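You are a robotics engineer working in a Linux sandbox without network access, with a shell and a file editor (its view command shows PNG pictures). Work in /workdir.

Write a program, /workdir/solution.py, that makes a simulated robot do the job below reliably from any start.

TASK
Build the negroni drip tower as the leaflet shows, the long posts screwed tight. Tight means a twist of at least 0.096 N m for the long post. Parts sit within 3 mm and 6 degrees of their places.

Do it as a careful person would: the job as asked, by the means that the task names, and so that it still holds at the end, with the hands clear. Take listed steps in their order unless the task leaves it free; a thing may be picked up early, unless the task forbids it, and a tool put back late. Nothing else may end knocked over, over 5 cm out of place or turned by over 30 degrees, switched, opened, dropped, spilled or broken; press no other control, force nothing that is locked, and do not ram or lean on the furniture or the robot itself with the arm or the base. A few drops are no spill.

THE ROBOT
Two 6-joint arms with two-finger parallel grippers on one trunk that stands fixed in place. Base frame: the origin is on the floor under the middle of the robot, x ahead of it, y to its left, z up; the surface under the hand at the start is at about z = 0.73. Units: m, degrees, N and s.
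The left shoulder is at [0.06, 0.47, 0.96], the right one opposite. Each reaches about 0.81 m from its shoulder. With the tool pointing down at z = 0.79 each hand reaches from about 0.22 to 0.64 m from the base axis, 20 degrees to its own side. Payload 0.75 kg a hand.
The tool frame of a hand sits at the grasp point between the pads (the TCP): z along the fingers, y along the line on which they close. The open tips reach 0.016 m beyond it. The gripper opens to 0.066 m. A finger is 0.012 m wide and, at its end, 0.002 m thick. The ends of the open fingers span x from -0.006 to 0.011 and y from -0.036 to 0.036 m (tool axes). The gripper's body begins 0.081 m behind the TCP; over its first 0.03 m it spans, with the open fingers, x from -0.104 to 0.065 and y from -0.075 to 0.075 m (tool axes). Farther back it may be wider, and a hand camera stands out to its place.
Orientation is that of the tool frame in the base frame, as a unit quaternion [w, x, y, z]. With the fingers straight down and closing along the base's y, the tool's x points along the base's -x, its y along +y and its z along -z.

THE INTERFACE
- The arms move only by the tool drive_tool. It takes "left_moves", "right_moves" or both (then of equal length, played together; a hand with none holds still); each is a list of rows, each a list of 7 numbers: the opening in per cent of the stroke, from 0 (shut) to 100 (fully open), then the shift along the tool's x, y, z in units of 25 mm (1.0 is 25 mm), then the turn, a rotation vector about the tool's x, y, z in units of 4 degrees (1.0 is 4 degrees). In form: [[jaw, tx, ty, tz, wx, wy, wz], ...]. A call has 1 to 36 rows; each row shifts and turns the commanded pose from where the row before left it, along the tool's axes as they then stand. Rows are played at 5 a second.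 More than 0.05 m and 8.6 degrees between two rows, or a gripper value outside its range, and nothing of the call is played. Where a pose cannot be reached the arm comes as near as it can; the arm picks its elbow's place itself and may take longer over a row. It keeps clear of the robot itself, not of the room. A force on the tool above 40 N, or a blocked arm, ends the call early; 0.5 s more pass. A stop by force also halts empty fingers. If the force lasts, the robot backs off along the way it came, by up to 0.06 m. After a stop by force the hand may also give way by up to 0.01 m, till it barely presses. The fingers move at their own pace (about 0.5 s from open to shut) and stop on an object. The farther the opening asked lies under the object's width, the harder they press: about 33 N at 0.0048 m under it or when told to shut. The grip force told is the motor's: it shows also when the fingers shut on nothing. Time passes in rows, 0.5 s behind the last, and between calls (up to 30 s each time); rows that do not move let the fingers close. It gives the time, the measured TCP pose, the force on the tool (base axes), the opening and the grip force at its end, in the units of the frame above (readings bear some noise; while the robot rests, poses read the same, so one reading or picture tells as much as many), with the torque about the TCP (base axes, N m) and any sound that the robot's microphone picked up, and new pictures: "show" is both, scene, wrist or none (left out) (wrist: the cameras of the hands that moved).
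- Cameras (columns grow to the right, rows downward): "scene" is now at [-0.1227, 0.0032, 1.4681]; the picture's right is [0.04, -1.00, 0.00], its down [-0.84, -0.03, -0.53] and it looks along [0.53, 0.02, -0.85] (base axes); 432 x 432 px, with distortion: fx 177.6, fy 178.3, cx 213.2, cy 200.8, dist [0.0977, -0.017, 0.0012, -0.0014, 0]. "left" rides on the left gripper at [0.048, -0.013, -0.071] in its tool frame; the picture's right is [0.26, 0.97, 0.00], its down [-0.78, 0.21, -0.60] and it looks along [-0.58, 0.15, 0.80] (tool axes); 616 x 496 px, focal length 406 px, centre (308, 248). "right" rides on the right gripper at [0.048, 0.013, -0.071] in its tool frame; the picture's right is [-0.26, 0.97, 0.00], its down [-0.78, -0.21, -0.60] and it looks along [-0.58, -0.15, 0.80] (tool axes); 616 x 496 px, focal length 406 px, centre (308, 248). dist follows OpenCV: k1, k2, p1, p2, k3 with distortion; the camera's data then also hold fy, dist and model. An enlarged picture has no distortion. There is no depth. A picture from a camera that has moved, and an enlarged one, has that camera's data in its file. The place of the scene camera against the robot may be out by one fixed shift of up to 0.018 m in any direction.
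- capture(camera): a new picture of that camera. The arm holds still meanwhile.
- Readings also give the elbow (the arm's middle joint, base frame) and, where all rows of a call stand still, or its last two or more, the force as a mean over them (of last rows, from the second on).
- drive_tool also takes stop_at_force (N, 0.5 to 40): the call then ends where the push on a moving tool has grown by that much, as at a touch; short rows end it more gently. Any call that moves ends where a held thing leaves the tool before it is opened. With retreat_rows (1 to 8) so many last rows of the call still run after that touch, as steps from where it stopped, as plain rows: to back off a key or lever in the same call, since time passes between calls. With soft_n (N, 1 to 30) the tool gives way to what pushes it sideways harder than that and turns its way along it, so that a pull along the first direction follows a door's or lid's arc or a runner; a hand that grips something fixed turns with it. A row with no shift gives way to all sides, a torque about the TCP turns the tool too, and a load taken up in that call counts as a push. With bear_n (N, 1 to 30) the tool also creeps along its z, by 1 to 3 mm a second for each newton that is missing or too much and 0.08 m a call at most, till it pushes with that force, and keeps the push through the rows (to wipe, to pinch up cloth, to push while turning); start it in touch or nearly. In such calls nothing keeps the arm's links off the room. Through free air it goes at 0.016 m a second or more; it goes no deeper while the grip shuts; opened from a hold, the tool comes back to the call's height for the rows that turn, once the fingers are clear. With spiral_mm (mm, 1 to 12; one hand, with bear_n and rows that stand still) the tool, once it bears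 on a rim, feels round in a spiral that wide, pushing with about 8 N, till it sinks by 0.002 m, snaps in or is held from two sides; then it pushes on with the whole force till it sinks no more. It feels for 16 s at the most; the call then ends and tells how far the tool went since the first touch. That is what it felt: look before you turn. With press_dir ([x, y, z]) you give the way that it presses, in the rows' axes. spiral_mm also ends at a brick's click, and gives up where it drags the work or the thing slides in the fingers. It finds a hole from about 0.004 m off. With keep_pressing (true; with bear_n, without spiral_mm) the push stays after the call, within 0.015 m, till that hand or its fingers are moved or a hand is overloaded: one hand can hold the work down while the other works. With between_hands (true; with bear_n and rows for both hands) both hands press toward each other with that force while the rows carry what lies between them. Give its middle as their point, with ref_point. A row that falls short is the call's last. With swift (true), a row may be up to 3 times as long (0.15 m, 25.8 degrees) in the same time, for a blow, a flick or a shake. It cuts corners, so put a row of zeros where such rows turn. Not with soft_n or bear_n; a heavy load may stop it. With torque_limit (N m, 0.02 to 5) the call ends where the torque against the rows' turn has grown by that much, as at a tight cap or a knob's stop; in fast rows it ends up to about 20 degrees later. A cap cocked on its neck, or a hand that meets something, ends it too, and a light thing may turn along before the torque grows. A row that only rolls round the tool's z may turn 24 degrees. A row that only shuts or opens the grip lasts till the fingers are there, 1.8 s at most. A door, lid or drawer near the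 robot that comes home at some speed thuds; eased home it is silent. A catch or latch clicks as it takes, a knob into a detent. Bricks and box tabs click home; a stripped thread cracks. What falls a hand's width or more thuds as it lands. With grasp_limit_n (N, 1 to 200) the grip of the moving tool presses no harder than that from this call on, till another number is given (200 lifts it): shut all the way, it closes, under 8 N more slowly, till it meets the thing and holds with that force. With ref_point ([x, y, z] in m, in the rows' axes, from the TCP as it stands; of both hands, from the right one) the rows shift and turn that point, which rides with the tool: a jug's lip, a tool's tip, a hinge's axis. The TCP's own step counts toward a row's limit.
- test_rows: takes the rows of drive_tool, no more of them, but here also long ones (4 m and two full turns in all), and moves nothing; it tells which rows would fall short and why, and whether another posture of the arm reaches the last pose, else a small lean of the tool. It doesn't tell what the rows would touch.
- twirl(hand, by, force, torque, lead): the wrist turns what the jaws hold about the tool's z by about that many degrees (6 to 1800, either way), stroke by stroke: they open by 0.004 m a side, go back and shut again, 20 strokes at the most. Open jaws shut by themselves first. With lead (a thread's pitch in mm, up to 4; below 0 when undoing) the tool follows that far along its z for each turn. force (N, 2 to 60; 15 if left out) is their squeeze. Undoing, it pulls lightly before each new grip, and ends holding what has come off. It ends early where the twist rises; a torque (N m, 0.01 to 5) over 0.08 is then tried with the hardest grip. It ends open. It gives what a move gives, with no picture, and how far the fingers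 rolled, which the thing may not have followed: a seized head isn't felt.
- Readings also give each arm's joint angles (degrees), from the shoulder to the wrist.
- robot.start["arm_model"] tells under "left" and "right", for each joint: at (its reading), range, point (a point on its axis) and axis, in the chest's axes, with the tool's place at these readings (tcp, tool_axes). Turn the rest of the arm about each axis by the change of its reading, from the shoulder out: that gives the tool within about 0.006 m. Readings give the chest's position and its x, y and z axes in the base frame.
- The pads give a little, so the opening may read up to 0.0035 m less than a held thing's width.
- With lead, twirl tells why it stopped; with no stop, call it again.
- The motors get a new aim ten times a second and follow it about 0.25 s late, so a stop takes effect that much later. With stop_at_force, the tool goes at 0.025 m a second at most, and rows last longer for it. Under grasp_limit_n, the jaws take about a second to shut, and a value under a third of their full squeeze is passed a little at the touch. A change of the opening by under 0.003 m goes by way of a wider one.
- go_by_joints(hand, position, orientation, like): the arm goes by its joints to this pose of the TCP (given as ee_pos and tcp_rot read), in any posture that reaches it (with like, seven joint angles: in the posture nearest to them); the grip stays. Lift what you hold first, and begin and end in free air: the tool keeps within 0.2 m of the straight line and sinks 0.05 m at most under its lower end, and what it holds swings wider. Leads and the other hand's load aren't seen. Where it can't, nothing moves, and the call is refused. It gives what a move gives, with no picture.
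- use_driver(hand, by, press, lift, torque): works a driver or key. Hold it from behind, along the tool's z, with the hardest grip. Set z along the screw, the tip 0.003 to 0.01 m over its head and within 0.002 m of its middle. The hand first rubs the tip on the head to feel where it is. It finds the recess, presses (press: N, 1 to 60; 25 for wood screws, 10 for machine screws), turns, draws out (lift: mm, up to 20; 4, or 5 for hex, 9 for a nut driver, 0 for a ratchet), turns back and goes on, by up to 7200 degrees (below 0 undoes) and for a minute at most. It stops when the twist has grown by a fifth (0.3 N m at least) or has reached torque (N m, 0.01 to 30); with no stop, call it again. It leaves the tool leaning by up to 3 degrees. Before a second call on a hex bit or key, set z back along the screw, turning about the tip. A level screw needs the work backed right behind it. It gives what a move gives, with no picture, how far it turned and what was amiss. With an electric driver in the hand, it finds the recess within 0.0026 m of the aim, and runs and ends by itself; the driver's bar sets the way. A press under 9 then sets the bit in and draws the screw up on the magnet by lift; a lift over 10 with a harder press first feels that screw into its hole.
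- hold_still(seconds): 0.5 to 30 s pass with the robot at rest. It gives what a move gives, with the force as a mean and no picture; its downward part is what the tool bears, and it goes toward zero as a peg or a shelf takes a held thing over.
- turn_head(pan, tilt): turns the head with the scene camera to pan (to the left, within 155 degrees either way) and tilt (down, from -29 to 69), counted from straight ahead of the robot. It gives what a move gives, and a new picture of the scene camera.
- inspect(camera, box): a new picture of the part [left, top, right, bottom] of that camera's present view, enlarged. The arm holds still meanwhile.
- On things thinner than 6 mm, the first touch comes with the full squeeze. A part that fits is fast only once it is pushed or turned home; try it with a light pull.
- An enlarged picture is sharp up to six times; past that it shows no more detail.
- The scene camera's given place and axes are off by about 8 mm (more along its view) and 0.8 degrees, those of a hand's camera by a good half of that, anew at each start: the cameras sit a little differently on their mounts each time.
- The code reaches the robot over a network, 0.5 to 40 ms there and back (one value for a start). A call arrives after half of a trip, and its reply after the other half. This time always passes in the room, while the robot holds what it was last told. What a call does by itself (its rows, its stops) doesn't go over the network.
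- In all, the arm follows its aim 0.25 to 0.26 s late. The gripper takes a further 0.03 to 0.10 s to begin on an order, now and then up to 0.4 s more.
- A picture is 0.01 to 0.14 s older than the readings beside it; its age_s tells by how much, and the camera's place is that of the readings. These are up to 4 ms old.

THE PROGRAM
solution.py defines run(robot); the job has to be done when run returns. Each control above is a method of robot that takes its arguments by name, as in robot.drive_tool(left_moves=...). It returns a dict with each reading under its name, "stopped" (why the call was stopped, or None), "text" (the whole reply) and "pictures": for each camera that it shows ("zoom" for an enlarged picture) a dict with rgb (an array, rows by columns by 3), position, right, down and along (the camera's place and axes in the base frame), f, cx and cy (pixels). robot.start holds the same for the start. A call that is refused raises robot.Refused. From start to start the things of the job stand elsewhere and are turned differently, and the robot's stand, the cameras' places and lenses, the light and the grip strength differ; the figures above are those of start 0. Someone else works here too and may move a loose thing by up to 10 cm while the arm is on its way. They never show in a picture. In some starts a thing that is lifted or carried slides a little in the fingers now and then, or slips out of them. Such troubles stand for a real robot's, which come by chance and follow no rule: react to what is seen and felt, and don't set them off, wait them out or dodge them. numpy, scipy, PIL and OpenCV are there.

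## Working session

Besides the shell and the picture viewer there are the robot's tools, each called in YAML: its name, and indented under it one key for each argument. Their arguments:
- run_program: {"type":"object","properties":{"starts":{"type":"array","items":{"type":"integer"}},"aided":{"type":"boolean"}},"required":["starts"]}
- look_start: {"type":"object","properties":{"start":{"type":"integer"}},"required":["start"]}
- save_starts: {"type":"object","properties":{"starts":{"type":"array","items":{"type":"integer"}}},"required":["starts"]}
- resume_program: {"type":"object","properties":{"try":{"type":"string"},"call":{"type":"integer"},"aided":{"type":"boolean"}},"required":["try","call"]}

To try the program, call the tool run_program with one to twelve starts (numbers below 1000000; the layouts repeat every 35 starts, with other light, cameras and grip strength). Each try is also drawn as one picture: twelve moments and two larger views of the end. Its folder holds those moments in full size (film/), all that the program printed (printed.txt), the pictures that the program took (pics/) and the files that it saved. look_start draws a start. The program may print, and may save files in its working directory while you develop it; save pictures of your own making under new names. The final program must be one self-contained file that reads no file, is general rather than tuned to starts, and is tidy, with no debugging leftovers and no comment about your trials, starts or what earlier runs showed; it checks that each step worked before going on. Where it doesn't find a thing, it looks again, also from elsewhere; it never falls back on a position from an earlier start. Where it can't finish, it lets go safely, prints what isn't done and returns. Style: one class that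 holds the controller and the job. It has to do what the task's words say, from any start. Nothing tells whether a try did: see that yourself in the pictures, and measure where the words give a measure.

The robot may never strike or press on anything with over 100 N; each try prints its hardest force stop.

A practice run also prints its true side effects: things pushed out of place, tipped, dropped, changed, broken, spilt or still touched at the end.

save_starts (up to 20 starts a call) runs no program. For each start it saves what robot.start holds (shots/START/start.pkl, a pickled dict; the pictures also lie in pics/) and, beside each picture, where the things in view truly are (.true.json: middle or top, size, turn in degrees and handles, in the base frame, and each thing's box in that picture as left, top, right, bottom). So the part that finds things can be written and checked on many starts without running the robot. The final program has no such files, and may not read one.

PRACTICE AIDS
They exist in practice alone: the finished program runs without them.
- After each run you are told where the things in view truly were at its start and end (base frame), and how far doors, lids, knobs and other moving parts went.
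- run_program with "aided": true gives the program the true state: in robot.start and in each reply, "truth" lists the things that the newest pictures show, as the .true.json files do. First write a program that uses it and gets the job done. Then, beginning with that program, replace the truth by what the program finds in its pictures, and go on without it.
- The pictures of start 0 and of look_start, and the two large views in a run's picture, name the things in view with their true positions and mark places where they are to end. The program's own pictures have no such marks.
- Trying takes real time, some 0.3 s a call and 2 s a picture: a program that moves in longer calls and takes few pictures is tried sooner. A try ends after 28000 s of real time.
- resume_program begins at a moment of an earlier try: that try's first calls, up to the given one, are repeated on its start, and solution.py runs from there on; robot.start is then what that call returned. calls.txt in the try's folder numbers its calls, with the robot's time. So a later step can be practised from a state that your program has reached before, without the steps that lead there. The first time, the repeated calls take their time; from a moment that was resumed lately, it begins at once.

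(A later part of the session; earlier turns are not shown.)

```bash
cd /workdir && cat dev/hooks.py && cat dev/lg.sh && cat dev/vl.py && cat runs/031_start6/log.txt | cut -c1-200 | head -120
```

```text
# ======== dev hooks
import pickle,time,traceback,os
cv2.setNumThreads(1);MOST_TROUBLES=4
np.set_printoptions(precision=2,suppress=True,linewidth=220)
KIND={'tower base':'base','copper funnel':'funnel','infusion chamber':'chamber','peel basket':'basket','drip spreader':'spreader','drip valve':'valve','reservoir lid':'lid'}
LOG=open('log.txt','w')
def say(*a):
    print(*a,file=LOG,flush=True)
class Spy:
    def __init__(s,r):
        s.r=r;s.start=r.start;s.Refused=r.Refused;s.n=0;s.last=r.start;s.truth=[];s.note(r.start);s.pics=0
    def note(s,rep):
        for t in rep.get('truth') or ():
            t=dict(t,kind=KIND.get(t['name'],t['name']),c=1e3*np.array(t['centre']),n=s.n)
            twin=t['kind'] in('finial','long post','short post')
            old=[o for o in s.truth if o['kind']==t['kind']]
            if twin and len(old)==2: old=[min(old,key=lambda o:(o['n']==s.n,norm(o['c']-t['c'])>3,o['n'],norm(o['c']-t['c'])))]
            elif twin: old=[o for o in old if norm(o['c']-t['c'])<3]
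            s.truth=[o for o in s.truth if not any(o is x for x in old)]+[t]
    def __getattr__(s,k):
        f=getattr(s.r,k)
        def g(**kw):
            rep=f(**kw);s.n+=1;s.last=rep;s.pics+=bool(rep.get('pictures'))
            extra=[l for l in rep['text'].split('\n') if not l.startswith(('left_','right_','chest','head','time_s'))]
            if rep.get('stopped') or any(w in ' '.join(extra) for w in('sound','heard','short','thud','crack')): say('  CALL',s.n,k,'|',rep.get('stopped'),'|',' | '.join(extra)[:400])
            s.note(rep)
            return rep
        return g
def draw(b,view,names,gamma=.7,zoom=1):
    im=cv2.resize((255*(view.rgb/255.)**gamma).astype(np.uint8),None,fx=zoom,fy=zoom,interpolation=cv2.INTER_CUBIC)
    for n in names:
        o=b.outline(view,n)
        if len(o.points)==0: continue
        for u,bd in zip(b.trace(view,o).pixels,o.looks): cv2.circle(im,tuple(((u+.5)*zoom*16-8).astype(int)),11,[(0,255,255),(255,0,255),(255,255,0)][bd],-1,cv2.LINE_AA,4)
    return im
def calstr(b):
    return '\n'.join(f"{h} off {b.mean[a.offsets]/DEG} stand {b.mean[a.stand[:2]]/DEG} {b.mean[a.stand[3:]]} mount {b.mean[a.mount[:3]]/DEG} {b.mean[a.mount[3:]]}" for h,a in b.arms.items())+f"\nscene {b.mean[b.scene.mount[:3]]/DEG} {b.mean[b.scene.mount[3:]]}"
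def ps(T): return f"[{T[0,3]:.1f} {T[1,3]:.1f} {T[2,3]:.1f} y{yaw_of(T)/DEG:.0f} t{tilt_of(T)/DEG:.1f}]"
def middle(b,n):
    f=b.things[n].shape;return apply(b.where(n),f.centre*(0,0,1) if f.round else f.centre)
def versus(b,n):
    c=middle(b,n);ts=[t for t in b.robot.truth if t['kind']==b.things[n].kind]
    if not ts: return f'{n} {ps(b.where(n))}'
    t=min(ts,key=lambda t:norm(t['c']-c));y=f" dyaw{wrap(yaw_of(b.where(n))-t['yaw']*DEG,np.pi)/DEG:.1f}" if n=='valve' or not b.things[n].shape.round else ''
    return f"{n} {np.round(c).astype(int)} err{np.round(c-t['c']).astype(int)} t{tilt_of(b.where(n))/DEG:.0f}/{t['tilt']}{y}"+(' (old)' if t['n']<b.robot.n-1 else '')+(' LOST' if b.things[n].lost else '')
def snapshot(b,tag):
    os.makedirs('st',exist_ok=True)
    d={k:v for k,v in b.__dict__.items() if k not in('robot','things')}
    d['things']={n:Record(**{k:v for k,v in t.__dict__.items() if k!='shape'}) for n,t in b.things.items()}
    pickle.dump(d,open(f'st/{b.robot.n:04d}_{tag}.pkl','wb'))
def reload(b,path):
    import glob;path=glob.glob('/workdir/runs/'+path)[0];b.robot.n=int(os.path.basename(path)[:4])
    d=pickle.load(open(path,'rb'));b.__dict__.update(d)
    for t in b.things.values(): t.shape=SHAPES[t.kind]
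class Dev(TowerBuilder):
    def observe(s,view,names,*a,**k):
        old={n:s.where(n) for n in names}
        r=super().observe(view,names,*a,**k);seen=[n for n in r if r[n] is not None]
        if seen:
            say('  see',s.robot.n,view.camera,' '.join(f"{n.replace(' ','')[:10]}:{r[n]:.2f}/{norm(s.where(n)[:3,3]-old[n][:3,3]):.1f}" for n in seen))
        return r
    def follow(s,hand,path,free=True):
        super().follow(hand,path,free);a=s.arms[hand];T=links(hand,path[-1])[-1]
        say('  go',s.robot.n,hand[0],len(path),'q',np.round(path[-1]/DEG).astype(int),'err',a.read[:3,3]-T[:3,3],'%.2f'%(norm(rotation_between(a.read,T))/DEG),'F',a.force,'gap %.1f'%a.gap)
    def keep(s,view,tag=''):
        os.makedirs('vw',exist_ok=True);m,c,t=s.saved()
        pickle.dump((Record(camera=view.camera,png=cv2.imencode('.jpg',view.rgb[...,::-1],[1,97,cv2.IMWRITE_JPEG_SAMPLING_FACTOR,0x111111])[1],jpg=True,f=view.f,centre=view.centre),m,c.astype(np.float32),{n:Record(**{k:v for k,v in x.__dict__.items() if k!='shape'}) for n,x in t.items()},s.arms,Record(mount=s.scene.mount,given=s.scene.given),s.table_rays),open(f'vw/{s.robot.n:04d}{tag}.pkl','wb'))
    def drive(s,hand,commands,**k):
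        if getattr(Dev,'pending',None): s.keep_after()
        return super().drive(hand,commands,**k)
    def keep_after(s):
        n,Dev.pending=Dev.pending,None;m,c,t=s.saved()
        pickle.dump((m,{n:Record(**{k:v for k,v in x.__dict__.items() if k!='shape'}) for n,x in t.items()}),open(f'vw/after{n:04d}.pkl','wb'))
    def hand_view(s,hand):
        v=super().hand_view(hand);s.keep(v);Dev.pending=s.robot.n;return v
    def scene_view(s,point):
        if getattr(Dev,'pending',None): s.keep_after()
        x,y,z=apply(inverse(s.locate_camera("scene")[0]),point);v=s.view_of("scene",s.enlarge((x/z,y/z)));s.keep(v);Dev.pending=s.robot.n;return v
    def panorama(s):
        v=super().panorama();s.keep(v,'_pano');Dev.pending=s.robot.n;return v
    def roll(s,hand,angle):
        r=super().roll(hand,angle);say('  go roll %.0f twist %.3f sq %.0f'%(angle/DEG,r,s.arms[hand].squeeze));return r
def traced(name,snap=False):
    f=getattr(TowerBuilder,name)
    def g(s,*a,**k):
        if snap: snapshot(s,name)
        t=time.process_time();args=[x for x in a if isinstance(x,(str,int,float))];ind='' if snap else '  '
        if snap: say(f'{name}{args} call {s.robot.n} t={s.robot.last.get("time_s")} cpu={t:.0f}')
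        try: r=f(s,*a,**k)
        except (Failure,s.robot.Refused) as e:
            if not getattr(e,'told',0): say(f'!! call {s.robot.n} {name}{args}',type(e).__name__,e,[x.name for x in traceback.extract_tb(e.__traceback__) if x.name!='g']);e.told=1
            raise
        if name=='pick': say('  held',a[1].hand,'tilt',round(180-tilt_of(a[1].grasp)/DEG),'gap %.1f cost %.0f'%(s.arms[a[1].hand].gap,a[1].cost))
        elif name=='examine': say('  ex',s.robot.n,versus(s,a[0]))
        elif name=='check_seat': say('  seat',s.robot.n,versus(s,a[0]))
        elif name=='drag': say('  dragged',versus(s,'base'),'site',ps(s.site))
        elif name=='choose_site': say('  site',ps(s.where('base')),ps(s.site))
        elif name=='find_label': say('  label',s.label_side,versus(s,'base'));say(calstr(s))
        elif name=='misfit':
            if .7<r<5: say('  misfit',a[0],'%.2f'%r,ps(inverse(s.where('base')@shift(SEATS[a[0]][0],0,SEATS[a[0]][1]))@s.where(a[0])))
        elif name=='check_grip':
            if r: say('  slid',s.robot.n,a[1],ps(inverse(s.grasp_of(a[1]))))
        elif name=='twist_post':
            if r: say('  twist %.3f'%r,ps(s.where('base')))
        elif name=='lower': say('  lower',s.robot.n,a[0],'%.1f'%r)
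        elif name=='find_all': say('  find_all',s.robot.n,'missing',s.missing())
        return r
    setattr(Dev,name,g)
for _n in 'work withdraw relocate drag install screw_in put_down scan'.split(): traced(_n,True)
for _n in 'twist_post check_grip lower pick examine check_seat choose_site find_label misfit find_all'.split(): traced(_n)

def photo(b,tag,point,half=36):
    p=b.robot.capture(camera='scene')['pictures']['scene'];v=b.view_of('scene',p);u=project(v,b.locate_camera('scene')[0],np.array(point,float))
    u=np.clip(u,half,431-half).astype(int);z=b.robot.inspect(camera='scene',box=[int(x) for x in (*(u-half),*(u+half))])['pictures']['zoom']
    cv2.imwrite(f'{tag}.png',z['rgb'][...,::-1]);return b.view_of('scene',z)
def finish(b,t0):
    snapshot(b,'end');say(calstr(b));say('END calls',b.robot.n,'pics',b.robot.pics,'cpu %.0f'%time.process_time(),'wall %.0f'%(time.time()-t0),'undone',b.undone())
    photo(b,'tower',b.where('base')[:3,3]+(0,0,150),62)
    B=[t for t in b.robot.truth if t['kind']=='base']
    if B:
        F=shift(*B[0]['c']-(0,0,13))@turn(2,B[0]['yaw']*DEG);out=[]
        for t in b.robot.truth:
            ns=[n for n in SEATS if b.things[n].kind==t['kind']]
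            if ns:
                e=min((apply(inverse(F),t['c'])-(SEATS[n][0],0,SCREWED_HOME*(t['kind']=='long post') or SEATS[n][1])-b.things[n].shape.centre*(0,0,1) for n in ns),key=norm)
                y=wrap((t['yaw']-B[0]['yaw']-90*(t['kind']=='valve'))*DEG,np.pi)/DEG if t['kind'] in('valve',*SHELVES) else 0
                if norm(e)>1.6 or t['tilt']>1 or abs(y)>1.5: out.append(f"{t['kind']}{np.round(e).astype(int)} t{t['tilt']} y{y:.0f}"+'(old)'*(t['n']<b.robot.n-2))
        say('OFF',out)
#!/bin/bash
grep -v "^  go\|^  see" /workdir/runs/$1*/log.txt | cut -c1-${2:-170}
import sys;sys.path.insert(0,'/workdir/dev')
exec(open('/workdir/dev/lib.py').read())
class R0:
    def __init__(s): s.start=pickle.load(open('/workdir/shots/0/start.pkl','rb'))
def vload(pat,after=False):
    f=sorted(glob.glob('/workdir/runs/'+pat))[0];v,m,c,t,arms,scene,to=pickle.load(open(f,'rb'))
    b=TowerBuilder(R0());v.rgb=cv2.imdecode(v.png,1);v.rgb=v.rgb[...,::-1].copy() if getattr(v,'jpg',0) else v.rgb;c=c.astype(float);v.image=colours(v.rgb)
    for x in t.values(): x.shape=SHAPES[x.kind]
    b.restore((m,c,t));b.arms=arms;b.scene=scene
    b.table_rays=to;b.label_side=-1
    if after:
        m,t=pickle.load(open(os.path.dirname(f)+'/after'+os.path.basename(f)[:4]+'.pkl','rb'))
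        for x in t.values(): x.shape=SHAPES[x.kind]
        b.restore((m,c,t))
    return b,v
import os
def ps(T): return f"[{T[0,3]:.1f} {T[1,3]:.1f} {T[2,3]:.1f} y{yaw_of(T)/DEG:.0f} t{tilt_of(T)/DEG:.1f}]"
def crop(b,v,im,name,half=130,zoom=1):
    u=project(v,b.locate_camera(v.camera)[0],apply(b.where(name),b.things[name].shape.centre))*zoom
    return cv2.getRectSubPix(im,(2*half,2*half),tuple(map(float,u)))
def sload(pat):
    f=sorted(glob.glob('/workdir/runs/'+pat))[0];b=TowerBuilder(R0());b.__dict__.update(pickle.load(open(f,'rb')))
    for t in b.things.values(): t.shape=SHAPES[t.kind]
    for a in b.arms.values():
        if len(a.stand)==3: a.stand=np.r_[b.new_state([0,0,0]),a.stand]
    return b
def who(b,hand,q,jaw,n=None,load=()):
    R=[];B=b.bodies(hand,q,jaw);B+=[(body,B[2][1]@f) for body,f in load]
    for k,(body,frame) in enumerate(B):
        x,_,z=apply(frame,body.points).T
        R.append((round((z-TABLE).min()),k,'table'));R.append((round(np.maximum(z-PLATE_TOP,x-PLATE_FRONT).min()),k,'plate'))
        for m,c in b.clouds([m for m in b.known(but=[n]) if b.things[m].parent!=hand]).items(): R.append((round(body_gaps(body,frame,c)[0]),k,m))
    return sorted(R)[:2]
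def best_grasps(b,n,top=4):
    R=[]
    for hand,grip in itertools.product(SIDE,b.things[n].shape.grips):
        ar=b.surroundings(hand,but=[n],parked=True);jaw=opening_for(grip[0])
        for cost,key,g in b.grasps(n,b.where(n),*grip):
            T=b.where(n)@g;qs=[b.joints_at(hand,F) for F in (T,shift(z=LIFT)@T,T@shift(z=-BACK))];room=min(joint_room(q) for q in qs)/DEG
            if room>-6 and abs(qs[0][3])<1.3 and T[2,2]<-.2 and abs(T[2,1])<.35:
                G=[b.gaps(hand,q,jaw,ar).min() for q in qs];R.append((min(room+2,min(G)-4),round(room,1),hand,key,np.round(qs[0]/DEG),np.round(G),jaw,qs[int(np.argmin(G))]))
    for r in sorted(R,key=lambda r:-r[0])[:top]: print('  ',*r[1:-1],who(b,r[2],r[-1],r[-2],n))
screw_in['long post 2'] call 287 t=654.6 cpu=1
  go 289 l 36 q [ 55  28  78  -1  72 150] err [ 2.39 -0.43  1.19] 0.58 F [-5.8  8.1 -1.4] gap 38.6
  see 290 left base:1.00/0.8 longpost2:0.93/0.9
  go 291 l 8 q [ 55  32  83  -1  63 150] err [ 0.73 -0.13 -1.15] 0.13 F [ 1.5 -2.4  1.9] gap 38.6
  go 292 l 1 q [ 55  32  83  -1  63 150] err [-0.26 -0.63  0.46] 0.31 F [ 4.  -6.3 -3.9] gap 38.6
R   45 q  106 tw  0.011 sq 18 gap 19.8 F [ 1.9 -2.7  0.1] base [346.  13.] -90.0 post -1.0 824.0 0 in tool [-1.  -0.9 -3.1] old
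R   45 q   61 tw  0.064 sq 18 gap 19.8 F [ 3.7 -3.6  0.5] base [346.  13.] -90.0 post -1.0 824.0 0 in tool [-1.6 -0.3 -3. ] old
R   45 q   16 tw  0.004 sq 18 gap 19.8 F [ 1.9 -1.4  0.4] base [346.  13.] -90.0 post -1.0 824.0 0 in tool [-1.5  0.5 -3.2] old
R   45 q  -29 tw  0.029 sq 18 gap 19.8 F [ 4.5 -5.  -0.1] base [346.  13.] -90.0 post -1.0 824.0 0 in tool [-0.7  1.  -3.5] old
R   45 q  -74 tw  0.098 sq 18 gap 19.8 F [0.1 1.3 0.1] base [346.  13.] -90.0 post -1.0 824.0 0 in tool [ 0.   0.8 -3.6] old
R   45 q -119 tw  0.017 sq 18 gap 19.8 F [ 1.5 -0.7  0. ] base [346.  13.] -90.0 post -1.0 824.0 0 in tool [ 0.4  0.3 -3.7] old
R   31 q -150 tw  0.014 sq 18 gap 19.8 F [0.6 0.7 0.2] base [346.  13.] -90.0 post -1.0 824.0 0 in tool [ 0.6 -0.2 -3.8] old
R -301 q  150 tw  0.039 sq  0 gap 37.6 F [ 5.8 -8.5 -2.4] base [346.  13.] -90.0 post -1.0 824.0 0 in tool [-0.8 -0.3 -3.2] old
  see 312 left base:0.89/0.1 longpost2:0.91/1.3
  go 313 l 1 q [ 55  32  83  -1  63 150] err [-0.14 -0.39  1.68] 0.38 F [-3.8  5.9  1.5] gap 37.6
  go 314 l 1 q [ 55  32  83  -1  63 150] err [ 0.66 -1.29  1.38] 0.25 F [-6.6  7.7 -0.2] gap 37.6
  go 315 l 1 q [ 55  32  83  -1  63 150] err [ 0.76 -1.09 -0.22] 0.35 F [ 7.3 -9.2 -2.2] gap 37.6
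R   45 q  106 tw  0.057 sq 18 gap 19.8 F [ 1.6 -2.9 -0.2] base [346.  13.] -90.0 post -1.0 824.0 0 in tool [-0.8 -0.5 -5.2] old
R   45 q   61 tw  0.008 sq 18 gap 19.8 F [ 4.9 -6.4  0.7] base [346.  13.] -90.0 post -1.0 824.0 0 in tool [-1.3 -0.2 -5.2] old
R   45 q   16 tw  0.048 sq 18 gap 19.8 F [ 2.1 -3.4 -0.4] base [346.  13.] -90.0 post -1.0 824.0 0 in tool [-1.1  0.2 -5.3] old
R   45 q  -29 tw  0.061 sq 18 gap 19.8 F [ 3.  -3.4  0.6] base [346.  13.] -90.0 post -1.0 824.0 0 in tool [-0.7  0.6 -5.3] old
R   45 q  -74 tw  0.026 sq 18 gap 19.8 F [ 2.9 -4.4 -0.1] base [346.  13.] -90.0 post -1.0 824.0 0 in tool [-0.1  0.5 -5.4] old
R   45 q -119 tw -0.008 sq 18 gap 19.8 F [ 3.5 -5.3 -0.6] base [346.  13.] -90.0 post -1.0 824.0 0 in tool [ 0.2  0.3 -5.5] old
R   31 q -150 tw  0.049 sq 18 gap 19.8 F [ 0.1 -0.9 -0.1] base [346.  13.] -90.0 post -1.0 824.0 0 in tool [ 0.3 -0.1 -5.9] old
R -300 q  149 tw -0.041 sq  0 gap 38.0 F [ 0.8 -1.1 -3.4] base [346.  13.] -90.0 post -1.0 824.0 0 in tool [ 0.5 -0.9 -4.9] old
  see 334 left base:0.92/0.5 longpost2:0.92/1.0
  go 335 l 1 q [ 55  32  83  -1  63 150] err [ 0.03 -0.67 -2.05] 0.02 F [-5.9  7.7  0.6] gap 38.0
  go 336 l 1 q [ 55  32  83  -1  63 150] err [ 0.04 -1.17 -1.35] 0.12 F [ 2.9 -3.7 -4.2] gap 38.0
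  go 337 l 1 q [ 55  32  83  -1  63 150] err [-0.86  1.03 -2.25] 0.15 F [ 6.9 -9.8 -2.3] gap 38.0
R   45 q  105 tw  0.021 sq 19 gap 19.8 F [ 4.4 -7.9 -0.3] base [346.  14.] -90.0 post -1.0 824.0 0 in tool [ 1.4 -1.6 -7. ] old
R   45 q   60 tw  0.023 sq 18 gap 19.8 F [ 3.4 -5.2 -1. ] base [345.  15.] -89.0 post -1.0 824.0 0 in tool [-1.6 -2.1 -7.2] old
R   45 q   15 tw  0.042 sq 18 gap 19.8 F [ 3.7 -6.  -1.4] base [345.  15.] -89.0 post -1.0 824.0 0 in tool [-2.7  0.5 -7.2] old
R   45 q  -30 tw  0.057 sq 19 gap 19.8 F [ 4.4 -7.4 -0.9] base [345.  15.] -89.0 post -1.0 824.0 0 in tool [-0.9  3.1 -7.1] old
R   45 q  -74 tw  0.053 sq 18 gap 19.8 F [ 2.  -5.5 -0.7] base [345.  15.] -89.0 post -1.0 824.0 0 in tool [ 1.9  3.8 -7.5] old
R   45 q -120 tw  0.021 sq 19 gap 19.8 F [ 1.8 -0.7 -0.4] base [346.  16.] -90.0 post -1.0 824.0 0 in tool [ 2.4  2.6 -7.5] old
R   30 q -150 tw -0.023 sq 18 gap 19.8 F [ 0.9 -2.6  0.2] base [347.  16.] -91.0 post -1.0 824.0 0 in tool [ 2.8  2.1 -7.7] old
R -300 q  150 tw -0.009 sq  0 gap 38.0 F [ 0.8 -2.1 -2.5] base [347.  16.] -91.0 post -1.0 824.0 0 in tool [ 3.5 -1.4 -6.8] old
  see 356 left base:0.96/2.4 longpost2:0.92/2.5
  go 357 l 1 q [ 55  32  83  -1  63 150] err [-0.65 -0.95 -0.95] 0.34 F [ 5.1 -7.  -2.7] gap 38.0
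  go 358 l 1 q [ 55  32  83  -1  63 150] err [-0.15 -0.45 -0.75] 0.29 F [ 2.  -2.  -4.1] gap 38.0
R   45 q  106 tw  0.015 sq 18 gap 19.8 F [ 0.7 -1.8 -1.8] base [347.  16.] -91.0 post -1.0 824.0 0 in tool [ 1.7 -1.8 -5.5] old
R   45 q   61 tw  0.012 sq 19 gap 19.8 F [-3.2  2.3 -3.1] base [347.  16.] -90.0 post -1.0 824.0 0 in tool [-0.7 -3.  -5.5] old
R   45 q   16 tw  0.041 sq 19 gap 19.8 F [-0.4  0.6  0.3] base [347.  16.] -91.0 post -1.0 824.0 0 in tool [-2.4 -2.  -5.5] old
R   45 q  -29 tw -0.016 sq 19 gap 19.8 F [ 1.4 -2.2 -0.7] base [347.  16.] -91.0 post -1.0 824.0 0 in tool [-3.3 -0.3 -5.4] old
R   45 q  -74 tw  0.049 sq 19 gap 19.8 F [ 2.8 -3.9 -0.4] base [347.  16.] -91.0 post -1.0 824.0 0 in tool [-2.7  1.7 -5.5] old
R   45 q -120 tw -0.035 sq 18 gap 19.8 F [-0.5  0.8 -1.8] base [347.  16.] -91.0 post -1.0 824.0 0 in tool [-0.9  2.7 -5.8] old
R   30 q -150 tw  0.019 sq 19 gap 19.8 F [ 0.6 -2.3  0.2] base [347.  16.] -91.0 post -1.0 824.0 0 in tool [ 0.5  2.5 -5.9] old
R -300 q  149 tw -0.063 sq  0 gap 38.0 F [-0.7  1.  -3.4] base [347.  16.] -91.0 post -1.0 824.0 0 in tool [ 2.7  0.9 -4.3] old
  see 377 left base:0.91/0.3 longpost2:0.92/1.1
  go 378 l 1 q [ 55  32  83  -1  63 150] err [ 0.61  0.09 -1.41] 0.16 F [-1.8  2.1  2.4] gap 38.0
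  go 379 l 1 q [ 55  32  83  -1  63 150] err [-0.09  0.99 -1.11] 0.50 F [ 0.5 -0.1 -3.9] gap 38.0
  go 380 l 1 q [ 55  32  83  -1  63 150] err [ 1.01 -1.41 -1.11] 0.48 F [ 4.2 -7.6 -2.5] gap 38.0
R   45 q  105 tw  0.001 sq 18 gap 19.8 F [ 3.3 -6.5 -0.3] base [347.  16.] -91.0 post -1.0 824.0 0 in tool [ 1.5 -1.5 -6. ] old
R   45 q   60 tw  0.026 sq 19 gap 19.8 F [ 4.9 -6.9 -0.3] base [347.  16.] -91.0 post -1.0 824.0 0 in tool [ 0.  -3.2 -6.2] old
R   45 q   15 tw  0.060 sq 19 gap 19.8 F [ 2.8 -4.  -0.1] base [347.  16.] -91.0 post -1.0 824.0 0 in tool [-2.5 -2.7 -6.2] old
R   45 q  -30 tw -0.018 sq 18 gap 19.8 F [-3.1  5.6 -0.3] base [347.  16.] -91.0 post -1.0 824.0 0 in tool [-4.  -0.7 -6.3] old
R   45 q  -74 tw  0.065 sq 18 gap 19.8 F [ 0.7 -1.2  0.2] base [347.  16.] -91.0 post -1.0 824.0 0 in tool [-3.2  1.9 -6.4] old
R   45 q -119 tw  0.165 sq 15 gap 19.8 F [-1.4  1.4 -1.8] base [347.  16.] -91.0 post -1.0 824.0 0 in tool [-1.3  3.3 -6.2] old
R    3 q -122 tw  0.089 sq 16 gap 19.8 F [-1.7  2.7  0.2] base [347.  16.] -91.0 post -1.0 824.0 0 in tool [-0.8  3.2 -6.2] old
R    3 q -125 tw  0.159 sq 16 gap 19.8 F [ 0.1 -2.2  0. ] base [347.  16.] -91.0 post -1.0 824.0 0 in tool [-0.8  3.2 -6.1] old
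R    3 q -128 tw  0.158 sq 16 gap 19.8 F [ 2.1 -3.   0.3] base [347.  16.] -91.0 post -1.0 824.0 0 in tool [-0.9  3.6 -6. ] old
R    3 q -132 tw -0.000 sq 16 gap 19.8 F [-1.5  3.7 -0.1] base [347.  16.] -91.0 post -1.0 824.0 0 in tool [-0.3  3.6 -5.9] old
R    3 q -134 tw  0.108 sq 15 gap 19.8 F [ 2.1 -2.   0.1] base [347.  16.] -91.0 post -1.0 824.0 0 in tool [-0.6  3.5 -5.9] old
R   16 q -150 tw  0.084 sq 16 gap 19.8 F [-1.6  1.5 -0.4] base [347.  16.] -91.0 post -1.0 824.0 0 in tool [ 0.4  3.3 -5.8] old
R -301 q  150 tw -0.018 sq  0 gap 38.0 F [ 2.6 -2.9 -2.7] base [347.  16.] -91.0 post -1.0 824.0 0 in tool [ 2.4  1.3 -4.9] old
  see 409 left base:0.89/0.2 longpost2:0.92/0.7
R   45 q  106 tw  0.132 sq 16 gap 19.8 F [-2.7  2.1  0.3] base [347.  16.] -91.0 post -1.0 824.0 0 in tool [ 0.9 -1.9 -4.4] old
R    3 q  103 tw  0.110 sq 16 gap 19.8 F [-2.1  2.7 -0.4] base [347.  16.] -91.0 post -1.0 824.0 0 in tool [ 0.5 -2.  -4.3] old
R    3 q  100 tw  0.106 sq 16 gap 19.8 F [ 1.7 -5.3  0.5] base [347.  16.] -91.0 post -1.0 824.0 0 in tool [ 0.2 -1.9 -4.3] old
R    3 q   97 tw  0.125 sq 16 gap 19.8 F [ 0.8 -3.7  0.6] base [347.  16.] -91.0 post -1.0 824.0 0 in tool [-0.4 -2.2 -4.4] old
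R    3 q   94 tw  0.086 sq 16 gap 19.5 F [ 0.7 -2.5  1.4] base [347.  16.] -91.0 post -1.0 824.0 0 in tool [-1.1 -2.2 -4.4] old
R    3 q   91 tw  0.059 sq 15 gap 19.5 F [ 0.1 -2.6  2.6] base [347.  16.] -91.0 post -1.0 824.0 0 in tool [-1.9 -2.2 -4.2] old
R   45 q   46 tw  0.105 sq 16 gap 15.2 F [-2.1  1.3  0.2] base [353.  15.] -94.0 post -1.0 824.0 0 in tool [-2.  -2.9 -4.5] old
R    3 q   43 tw  0.135 sq 15 gap 15.2 F [-3.5  4.8  0.9] base [353.  15.] -94.0 post -1.0 824.0 0 in tool [-2.4 -3.3 -4.5] old
R    3 q   40 tw  0.128 sq 17 gap 14.9 F [-0.2  0.3  0.9] base [353.  15.] -94.0 post -1.0 824.0 0 in tool [-2.  -3.5 -4.4] old
R    3 q   37 tw  0.146 sq 16 gap 14.5 F [-4.1  5.5  0. ] base [354.  15.] -94.0 post -1.0 824.0 0 in tool [-2.3 -4.1 -4.7] old
R    3 q   34 tw  0.089 sq 15 gap 13.5 F [-0.1 -0.1  0.9] base [354.  15.] -95.0 post -1.0 824.0 0 in tool [-2.2 -4.9 -4.4] old
R    3 q   31 tw  0.128 sq 16 gap 12.9 F [-0.1  1.5  2.4] base [355.  15.] -95.0 post -1.0 824.0 0 in tool [-1.9 -5.4 -4.5] old
R    2 q   29 tw  0.072 sq 13 gap 11.9 F [-0.5  2.   0.8] base [356.  14.] -95.0 post -1.0 824.0 0 in tool [-1.9 -6.  -4.4] old
R    2 q   27 tw  0.102 sq 24 gap  0.0 F [ 1.9 -1.4  3.3] base [359.  12.] -97.0 post -1.0 824.0 0 in tool [-1.5 -6.5 -4.5] old
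  twist 0.111 [350.8 18.7 730.0 y90 t0.1]
R -124 q  148 tw -0.191 sq  1 gap 38.6 F [ 2.6 -5.3 -3. ] base [362.  31.] -90.0 post 22.0 819.0 0 in tool [111.5  -8.7   5.2] 
  see 442 left base:0.11/0.0 longpost2:0.35/0.0
  see 442 left base:0.95/20.0 longpost2:0.49/19.6
  go 443 l 1 q [ 52  31  84  -1  63 150] err [1.88 0.17 1.46] 0.88 F [ 4.9 -6.8 -1. ] gap 38.0
  go 444 l 1 q [ 52  31  84  -1  63 150] err [-0.12  2.37 -2.24] 0.29 F [-5.3  6.7  1. ] gap 38.0
  go 445 l 1 q [ 52  31  84  -1  63 150] err [-0.02  2.17 -2.34] 0.31 F [-5.7  6.8  0. ] gap 38.0
R   45 q  106 tw  0.110 sq 22 gap 19.8 F [-4.5  5.1  2.1] base [363.  33.] -89.0 post 23.0 819.0 0 in tool [103.1 -77.7  -2.3] 
R    3 q  103 tw  0.163 sq 23 gap 19.8 F [-2.7  2.3  2.5] base [363.  33.] -89.0 post 23.0 819.0 0 in tool [ 99.5 -82.5  -2.6] 
R    3 q  101 tw  0.237 sq 22 gap 19.8 F [-2.4  2.2  3.4] base [363.  33.] -89.0 post 23.0 819.0 0 in tool [ 95.6 -87.1  -2.8] 
R    3 q   97 tw  0.053 sq 22 gap 19.5 F [-6.1  6.6  2. ] base [363.  33.] -89.0 post 23.0 819.0 0 in tool [ 88.8 -93.8  -2.7] 
R    3 q   94 tw  0.124 sq 21 gap 19.1 F [-5.6  6.   4.2] base [363.  33.] -89.0 post 23.0 819.0 0 in tool [ 83.  -98.5  -2.7] 
R    3 q   91 tw  0.078 sq 20 gap 19.1 F [-5.   4.9  3.1] base [363.  33.] -89.0 post 23.0 819.0 0 in tool [  77.3 -103.1   -2.5] 
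R    2 q   89 tw  0.161 sq 21 gap 19.1 F [-6.7  8.   3.3] base [363.  33.] -89.0 post 23.0 819.0 0 in tool [  73.7 -105.5   -3.3] 
R    2 q   86 tw  0.021 sq 21 gap 18.8 F [-5.8  4.4  5.9] base [363.  33.] -89.0 post 23.0 819.0 0 in tool [  68.2 -109.    -3.3] 
  twist 0.112 [364.9 32.9 730.0 y90 t0.1]
R  -64 q  149 tw  0.007 sq  0 gap 38.0 F [-0.4  1.8  1.4] base [363.  33.] -89.0 post 23.0 819.0 0 in tool [126.4  12.9  -2.5] 
  see 466 left base:0.89/3.1 longpost2:0.92/2.6
  go 467 l 1 q [ 52  31  85  -1  62 150] err [-1.14 -3.31 -3.49] 0.34 F [ 5.8 -7.8 -2.9] gap 38.0
  go 468 l 1 q [ 52  31  85  -1  62 150] err [-0.24 -0.21 -2.69] 0.26 F [ 6.7 -9.4 -2.7] gap 38.0
  go 469 l 1 q [ 52  31  85  -1  62 150] err [-0.24  0.39 -2.29] 0.38 F [ 5.7 -6.1 -3.4] gap 38.0
R   45 q  106 tw  0.160 sq 28 gap 19.5 F [ 4.8 -6.4  0.5] base [363.  33.] -89.0 post 23.0 819.0 0 in tool [109.7 -76.6  -2.3] 
R    3 q  104 tw  0.231 sq 28 gap 19.5 F [ 3.8 -4.3 -0.5] base [363.  33.] -89.0 post 23.0 819.0 0 in tool [106.5 -81.3  -2.1] 
R    3 q  101 tw  0.205 sq 28 gap 19.5 F [ 6.6 -8.1  0.7] base [363.  33.] -89.0 post 23.0 819.0 0 in tool [102.3 -86.6  -2. ] 
R    3 q   97 tw  0.228 sq 28 gap 19.5 F [  8.2 -10.4  -0.3] base [363.  33.] -89.0 post 23.0 819.0 0 in tool [ 97.9 -91.7  -1.9] 
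R    3 q   94 tw  0.197 sq 28 gap 19.5 F [ 5.  -6.6 -0.7] base [363.  33.] -89.0 post 23.0 819.0 0 in tool [ 92.9 -96.7  -1.6] 
R    3 q   91 tw  0.169 sq 28 gap 19.5 F [ 5.9 -8.2 -0.6] base [363.  33.] -89.0 post 23.0 819.0 0 in tool [  88.3 -101.2   -1.6] 
R    2 q   89 tw  0.178 sq 28 gap 19.5 F [ 8.5 -8.6 -0.4] base [363.  33.] -89.0 post 23.0 819.0 0 in tool [  84.6 -104.1   -1.4] 
R    2 q   87 tw  0.089 sq 28 gap 19.5 F [ 3.3 -4.2 -1.6] base [363.  33.] -89.0 post 23.0 819.0 0 in tool [  79.6 -107.9   -1.2] 
  twist 0.178 [367.0 35.1 730.0 y91 t0.1]
  see 488 left base:1.00/0.4 longpost2:0.91/0.9
  go 489 l 6 q [52 27 80 -1 71 86] err [ 0.56 -0.99  0.58] 0.41 F [ 0.2 -0.5 -4.3] gap 37.6
```

```bash
cd /workdir && grep -l "twirl\|torque_limit" dev/*.py; grep -h "twirl\|torque_limit" dev/*.py | cut -c1-220; ls runs; grep -l "twirl" runs/*/calls.txt | head -20; ls /workdir; ls /workdir/*.md 2>/dev/null
```

```text
dev/x3.py
            r=b.robot.twirl(hand=hand,by=720,force=15,torque=0.13,lead=2);b.take(r);say(ps(b.where(hand)),r['time_s'],arm.gap,arm.force,r['left_torque'],r['left_joint angles'],[k for k in r])
002_start1
003_start0
004_start0
006_start0
007_start0
008_start0
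009_start0
010_start0
011_start0
012_start0
013_start0
014_start0
018_start9
019_start0
019_start1
019_start14
019_start15
019_start17
019_start19
019_start8
019_start9
020_start0
021_start15
022_start0
022_start5
023_start12
023_start3
023_start5
023_start7
024_start0
024_start1
024_start2
024_start3
024_start4
024_start5
025_start0
026_start0
027_start2
028_start2
029_start2
030_start0
030_start1
030_start2
030_start4
030_start5
030_start6
031_start6
runs/011_start0/calls.txt
__pycache__
dev
pano
pics
runs
shots
solution.py
src
start0
```

```bash
cd /workdir; cat dev/x3.py; cat runs/011_start0/log.txt 2>/dev/null | cut -c1-260 | tail -30; cat runs/011_start0/printed.txt | cut -c1-300 | tail -20
```

```text
def run(robot):
    b=Dev(Spy(robot));reload(b,'009*/st/0132*');hand='left';arm=b.arms[hand];name='long post 1'
    try:
        b.put('base',shift(369,41,TABLE)@turn(2,-90*DEG),[0,0,1*DEG,1,1,0])
        goal=Record(parent='base',depth=12,frames=[b.where('base')@shift(-SPAN,0,14)@turn(2,a*15*DEG) for a in range(24)])
        seat=b.hover(name,goal);snapshot(b,'over');h=b.lower(name,goal,seat)
        say('  at',ps(b.where(name)),'goal',ps(b.where(goal.parent)@seat));snapshot(b,'in')
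        photo(b,'in',b.where(name)[:3,3]+(0,0,50))
        b.release(hand,'base');b.doubt(name,[3*DEG,3*DEG,0,1,1,3],pivot=(-SPAN,0,20));b.study(b.hand_view(hand),[name]);say('  rests',ps(b.where(name)))
        photo(b,'free',b.where(name)[:3,3]+(0,0,50));snapshot(b,'free')
        P=b.where(name);T=b.where(hand);tool=pose(T[:3,:3],apply(P,(0,0,113)));b.slide(hand,tool);b.settle(hand,tool)
        for k in range(3):
            r=b.robot.twirl(hand=hand,by=720,force=15,torque=0.13,lead=2);b.take(r);say(ps(b.where(hand)),r['time_s'],arm.gap,arm.force,r['left_torque'],r['left_joint angles'],[k for k in r])
            v=b.take(b.robot.capture(camera=hand))[hand];b.doubt(name,[1*DEG,1*DEG,0,.5,.5,3],pivot=(-SPAN,0,20));b.study(v,[name]);say('  post',ps(b.where(name)))
        photo(b,'end',b.where(name)[:3,3]+(0,0,50))
    except Exception: say(traceback.format_exc());print(traceback.format_exc()[-600:])
    snapshot(b,'end')
  go 139 l 1 q [49 30 84  2 67  5] err [ 0.05  0.75 -1.06] 0.20 F [ 5.6 -7.4 -3.1] gap 19.4
  go 140 l 1 q [49 30 84  2 67  5] err [ 0.95 -0.95  1.94] 0.43 F [-0.8  0.7 -6. ] gap 19.4
  go 141 l 1 q [49 30 84  2 67  5] err [ 0.05 -0.05  0.34] 0.14 F [-1.1  0.6  0.6] gap 19.4
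  go 142 l 4 q [49 31 84  2 66  5] err [-0.95  0.53  0.95] 0.21 F [ 2.6 -2.3  6. ] gap 19.4
  go 143 l 4 q [49 31 85  2 64  5] err [-0.05  0.1   9.15] 0.25 F [-1.   1.  17.1] gap 19.4
 =lower 6.140342714834446
  at [369.0 106.8 750.1 y-45 t0.2] goal [368.8 107.0 744.0 y-45 t0.0]
release['left', 'base'] call 145 t=None
  go 147 l 8 q [49 27 80  2 73  5] err [ 1.19  1.09 -0.26] 0.40 F [ 1.  -1.3 -5.3] gap 35.5
  see 148 left longpost1:0.83/2.8
  see 148 left base:1.00/0.0 finial1:0.41/0.0 longblock:0.86/0.0 leaflet:0.97/0.3
  rests [367.9 107.5 747.6 y-45 t0.4]
  go 151 l 6 q [49 31 85  1 65  5] err [0.37 2.08 1.2 ] 0.26 F [ 0.8 -0.8  2.7] gap 35.5
  go 152 l 1 q [49 31 85  1 65  5] err [-0.44  0.61 -0.3 ] 0.07 F [-3.7  6.   0.7] gap 35.5
  go 153 l 1 q [49 31 85  1 65  5] err [-0.34  0.41 -0.2 ] 0.19 F [-4.8  5.8  1.6] gap 35.5
  call 154 twirl | fingers rolled: 271.0 | strokes: 6
[367.8 103.4 849.5 y-36 t178.1] 472.7 65.9 [0.  0.8 1.2] [-0.16, -0.08, 0.01] [49.7, 32.0, 0.0, 84.3, 0.6, 64.1, -164.8] ['stopped', 'text', 'time_s', 'left_ee_pos', 'left_tcp_rot', 'left_force', 'left_mean force', 'left_torque', 'left_finger_gap', 'left_finge
  see 155 left longpost1:0.88/1.7
  see 155 left base:0.71/0.3
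  post [368.7 106.6 746.8 y-45 t0.8]
  call 156 twirl | fingers rolled: 241.0 | strokes: 5
[367.7 103.9 832.2 y-22 t177.2] 560.6 66.0 [-2.4  3.   1.3] [-0.18, -0.08, 0.02] [49.8, 34.4, 0.0, 83.8, 0.3, 63.4, -150.8] ['stopped', 'text', 'time_s', 'left_ee_pos', 'left_tcp_rot', 'left_force', 'left_mean force', 'left_torque', 'left_finger_gap', 'left_fi
  see 157 left longpost1:0.93/1.3
  see 157 left base:0.55/0.1
  post [369.1 106.1 745.8 y-45 t0.3]
  call 158 twirl | fingers rolled: 166.0 | strokes: 5
[368.4 102.1 818.9 y-14 t176.2] 634.9 66.0 [1.2 0.  3.8] [-0.02, 0.1, 0.03] [50.4, 36.2, 0.0, 83.4, -1.1, 62.5, -141.8] ['stopped', 'text', 'time_s', 'left_ee_pos', 'left_tcp_rot', 'left_force', 'left_mean force', 'left_torque', 'left_finger_gap', 'left_finger
  see 159 left longpost1:0.97/0.6
  see 159 left base:0.41/0.0
  post [368.9 105.6 746.2 y-45 t0.6]
```

```bash
cd /workdir && ls runs/030_start6; grep -n "twist\|CALL\|screw_in" runs/030_start{0,5,6}/log.txt | grep -v "go roll" | cut -c1-220
```

```text
calls.txt
film
film.png
log.txt
pics
printed.txt
solution.py
st
tower.png
vw
runs/030_start0/log.txt:207:screw_in['long post 1'] call 152 t=452.1 cpu=71
runs/030_start0/log.txt:275:  twist 0.154 [306.9 54.0 729.9 y95 t0.1]
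runs/030_start0/log.txt:306:screw_in['long post 2'] call 256 t=616.5 cpu=74
runs/030_start0/log.txt:368:  twist 0.188 [303.2 57.7 729.9 y97 t0.1]
runs/030_start5/log.txt:255:screw_in['long post 1'] call 183 t=493.2 cpu=95
runs/030_start5/log.txt:329:  CALL 270 drive_tool | stopped in row 2 (right hand): the held thing left the tool; the commanded pose is now the measured one | right joints allow a turn about the tool's z of: [150.0, -200.
runs/030_start5/log.txt:330:!! call 270 twist_post['right'] Failure the right arm was stopped: stopped in row 2 (right hand): the held thing left the tool; the commanded pose is now the measured one ['twist_post', 'roll'
runs/030_start5/log.txt:355:screw_in['long post 1'] call 287 t=None cpu=104
runs/030_start5/log.txt:369:  twist 0.151 [305.4 25.4 730.0 y97 t0.0]
runs/030_start5/log.txt:406:screw_in['long post 2'] call 331 t=718.9 cpu=106
runs/030_start5/log.txt:475:  twist 0.132 [307.1 26.8 730.3 y96 t0.1]
runs/030_start5/log.txt:487:  twist 0.128 [308.5 26.2 730.3 y95 t0.1]
runs/030_start5/log.txt:501:  twist 0.138 [308.8 26.2 730.3 y95 t0.1]
runs/030_start5/log.txt:513:  twist 0.140 [308.6 26.1 730.3 y95 t0.1]
runs/030_start5/log.txt:525:  twist 0.132 [310.0 25.9 730.3 y94 t0.1]
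runs/030_start5/log.txt:537:  twist 0.159 [309.9 25.6 730.3 y94 t0.1]
runs/030_start6/log.txt:240:screw_in['long post 1'] call 173 t=483.1 cpu=83
runs/030_start6/log.txt:304:  twist 0.128 [350.1 15.3 730.0 y91 t0.1]
runs/030_start6/log.txt:316:  twist 0.156 [349.1 14.7 730.0 y90 t0.1]
runs/030_start6/log.txt:349:screw_in['long post 2'] call 287 t=654.6 cpu=86
runs/030_start6/log.txt:406:  twist 0.124 [350.0 15.9 730.0 y90 t0.1]
runs/030_start6/log.txt:419:  CALL 368 drive_tool | stopped in row 2 (left hand): the held thing left the tool; the commanded pose is now the measured one | left joints allow a turn about the tool's z of: [170.0, -170.0]
runs/030_start6/log.txt:420:!! call 368 twist_post['left'] Failure the left arm was stopped: stopped in row 2 (left hand): the held thing left the tool; the commanded pose is now the measured one ['twist_post', 'roll', '
runs/030_start6/log.txt:444:screw_in['long post 2'] call 385 t=None cpu=96
runs/030_start6/log.txt:463:  twist 0.126 [365.9 7.5 730.1 y81 t0.1]
runs/030_start6/log.txt:469:  CALL 413 drive_tool | stopped in row 2 (left hand): the held thing left the tool; the commanded pose is now the measured one | left joints allow a turn about the tool's z of: [190.0, -160.0]
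runs/030_start6/log.txt:470:!! call 413 twist_post['left'] Failure the left arm was stopped: stopped in row 2 (left hand): the held thing left the tool; the commanded pose is now the measured one ['twist_post', 'roll', '
runs/030_start6/log.txt:494:screw_in['long post 2'] call 430 t=None cpu=107
runs/030_start6/log.txt:508:  twist 0.110 [382.2 5.1 730.0 y72 t0.0]
runs/030_start6/log.txt:519:  twist 0.120 [382.0 5.0 730.1 y72 t0.1]
runs/030_start6/log.txt:532:  twist 0.149 [381.8 5.2 730.1 y72 t0.1]
```

```bash
cd /workdir && sed -n 300,345p runs/030_start5/log.txt | cut -c1-200; sed -n 465,540p runs/030_start5/log.txt | cut -c1-150; tail -30 runs/030_start5/printed.txt | cut -c1-300
```

```text
  go roll 45 twist 0.013 sq 20
  go roll 45 twist 0.037 sq 19
  go roll 45 twist 0.012 sq 20
  go roll 45 twist 0.005 sq 20
  go roll 31 twist 0.054 sq 20
  go roll -300 twist 0.017 sq 0
  see 244 right base:0.92/0.1 longpost1:0.92/0.9
  go 245 r 1 q [  57   29   86    8   63 -150] err [-1.45 -0.74 -2.9 ] 0.47 F [ 5.9  8.5 -2.4] gap 37.8
  go 246 r 1 q [  57   29   86    8   63 -150] err [-0.05  0.26 -0.  ] 0.21 F [ 0.2 -0.3 -4.9] gap 37.8
  go roll 45 twist 0.039 sq 19
  go roll 45 twist -0.037 sq 19
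  go roll 45 twist -0.081 sq 19
  go roll 45 twist -0.020 sq 19
  go roll 45 twist -0.008 sq 20
  go roll 45 twist 0.063 sq 20
  go roll 31 twist 0.179 sq 20
  go roll 3 twist 0.169 sq 19
  go roll 3 twist 0.138 sq 19
  go roll 3 twist 0.100 sq 20
  go roll 3 twist 0.074 sq 19
  go roll 3 twist 0.024 sq 19
  go roll -316 twist 0.029 sq 0
  see 262 right base:0.94/0.3 longpost1:0.89/0.7
  go 263 r 1 q [  57   29   86    8   63 -150] err [ 0.47  0.94 -1.2 ] 0.35 F [-0.3  0.9  2.7] gap 37.8
  go 264 r 1 q [  57   29   86    8   63 -150] err [-0.73 -0.96 -1.5 ] 0.36 F [ 3.1  5.7 -4.5] gap 37.8
  go 265 r 1 q [  57   29   86    8   63 -150] err [0.57 1.24 0.1 ] 0.49 F [ 1.   2.  -4.5] gap 37.8
  go roll 45 twist 0.022 sq 18
  go roll 45 twist 0.085 sq 9
  go roll 45 twist 0.038 sq 26
  CALL 270 drive_tool | stopped in row 2 (right hand): the held thing left the tool; the commanded pose is now the measured one | right joints allow a turn about the tool's z of: [150.0, -200.0] | sto
!! call 270 twist_post['right'] Failure the right arm was stopped: stopped in row 2 (right hand): the held thing left the tool; the commanded pose is now the measured one ['twist_post', 'roll', 'roll'
withdraw[] call 270 t=612.1 cpu=96
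  go 274 r 9 q [58 24 81  8 72 26] err [ 0.17 -0.46  4.27] 0.39 F [ 0.9  0.3 -5.1] gap 12.0
  go 276 r 38 q [ -5 -21 114   0  87   0] err [-1.95 -0.18  4.32] 0.23 F [2.7 0.1 0.9] gap 12.0
work[] call 276 t=626.7 cpu=96
  see 287 scene base:0.17/0.0
  see 287 scene longpost2:0.98/0.0
  see 287 scene flask:0.60/0.0
  see 287 scene funnel:0.87/0.0
  see 287 scene darkshelf:0.71/0.0
  see 287 scene chamber:0.44/0.0
  see 287 scene basket:0.70/0.0
  see 287 scene spreader:0.95/0.4
  see 287 scene shortpost1:0.97/0.0
  see 287 scene shortpost2:0.96/0.0
  see 287 scene paleshelf:0.89/0.0
  go roll 45 twist 0.063 sq 19
  go roll 45 twist 0.058 sq 20
  go roll 45 twist 0.117 sq 19
  go roll 3 twist 0.147 sq 19
  go roll 3 twist 0.129 sq 19
  go roll 3 twist 0.128 sq 19
  go roll 3 twist 0.100 sq 19
  go roll 3 twist 0.135 sq 19
  go roll 2 twist 0.123 sq 19
  go roll 2 twist 0.180 sq 19
  twist 0.132 [307.1 26.8 730.3 y96 t0.1]
  go roll -259 twist 0.001 sq 0
  see 411 left base:1.00/1.6 longpost2:0.96/2.7
  go 412 l 1 q [ 57  25  94   3  59 150] err [ 0.08  0.16 -1.52] 0.29 F [-3.7  6.6  0.8] gap 37.8
  go roll 45 twist 0.188 sq 19
  go roll 3 twist 0.156 sq 20
  go roll 3 twist 0.131 sq 19
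  go roll 3 twist 0.148 sq 19
  go roll 3 twist 0.084 sq 19
  go roll 3 twist 0.124 sq 19
  go roll 2 twist 0.116 sq 19
  go roll 2 twist 0.167 sq 19
  twist 0.128 [308.5 26.2 730.3 y95 t0.1]
  go roll -64 twist 0.050 sq 0
  see 424 left base:0.97/0.3 longpost2:0.90/0.4
  go 425 l 1 q [ 57  25  94   3  59 150] err [ 0.33 -0.84  0.24] 0.33 F [ 4.3 -6.1 -2.8] gap 37.8
  go 426 l 1 q [ 57  25  94   3  59 150] err [ 0.33 -0.64  1.75] 0.46 F [ 4.9 -8.2 -1.6] gap 37.8
  go 427 l 1 q [ 57  25  94   3  59 150] err [-0.37  0.16 -1.14] 0.20 F [-1.   1.2  2.4] gap 37.8
  go roll 45 twist 0.205 sq 26
  go roll 3 twist 0.215 sq 26
  go roll 3 twist 0.163 sq 26
  go roll 3 twist 0.136 sq 26
  go roll 3 twist 0.107 sq 26
  go roll 3 twist 0.116 sq 26
  go roll 2 twist 0.140 sq 26
  go roll 2 twist 0.165 sq 26
  twist 0.138 [308.8 26.2 730.3 y95 t0.1]
  go roll -64 twist 0.012 sq 0
  see 439 left base:0.97/0.2 longpost2:0.89/0.4
  go 440 l 1 q [ 57  25  94   3  59 150] err [ 0.52  0.38 -0.85] 0.22 F [ 0.7 -0.7 -5.5] gap 37.5
  go roll 45 twist 0.198 sq 32
  go roll 3 twist 0.251 sq 33
  go roll 3 twist 0.202 sq 33
  go roll 3 twist 0.163 sq 34
  go roll 3 twist 0.134 sq 33
  go roll 3 twist 0.090 sq 33
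  go roll 2 twist 0.104 sq 33
  go roll 2 twist 0.146 sq 33
  twist 0.140 [308.6 26.1 730.3 y95 t0.1]
  go roll -64 twist 0.023 sq 0
  see 452 left base:1.00/1.5 longpost2:0.90/2.4
  go 453 l 1 q [ 57  25  94   3  59 150] err [-0.13 -0.81  0.23] 0.25 F [-4.5  6.4  0.6] gap 38.4
  go roll 45 twist 0.224 sq 33
  go roll 3 twist 0.193 sq 33
  go roll 3 twist 0.218 sq 33
  go roll 3 twist 0.100 sq 33
  go roll 3 twist 0.072 sq 33
  go roll 3 twist 0.140 sq 33
  go roll 2 twist 0.168 sq 33
  go roll 2 twist 0.096 sq 33
  twist 0.132 [310.0 25.9 730.3 y94 t0.1]
  go roll -64 twist -0.015 sq 0
  see 465 left base:1.00/0.4 longpost2:0.86/0.4
  go 466 l 1 q [ 57  25  94   3  59 150] err [0.38 0.44 0.22] 0.08 F [ 5.1 -9.7 -2.1] gap 37.8
  go roll 45 twist 0.139 sq 32
  go roll 3 twist 0.271 sq 33
  go roll 3 twist 0.331 sq 33
  go roll 3 twist 0.226 sq 33
  go roll 3 twist 0.133 sq 33
  go roll 3 twist 0.087 sq 33
  go roll 2 twist 0.082 sq 33
  go roll 2 twist 0.097 sq 34
  twist 0.159 [309.9 25.6 730.3 y94 t0.1]
  see 477 left base:1.00/0.6 longpost2:0.91/0.9
  go 478 l 6 q [56 20 89  3 68 86] err [ 0.16  0.59 -0.5 ] 0.30 F [ 0.4  0.3 -5.2] gap 38.4
install['flask'] call 478 t=877.4 cpu=108
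The tower is built.
```

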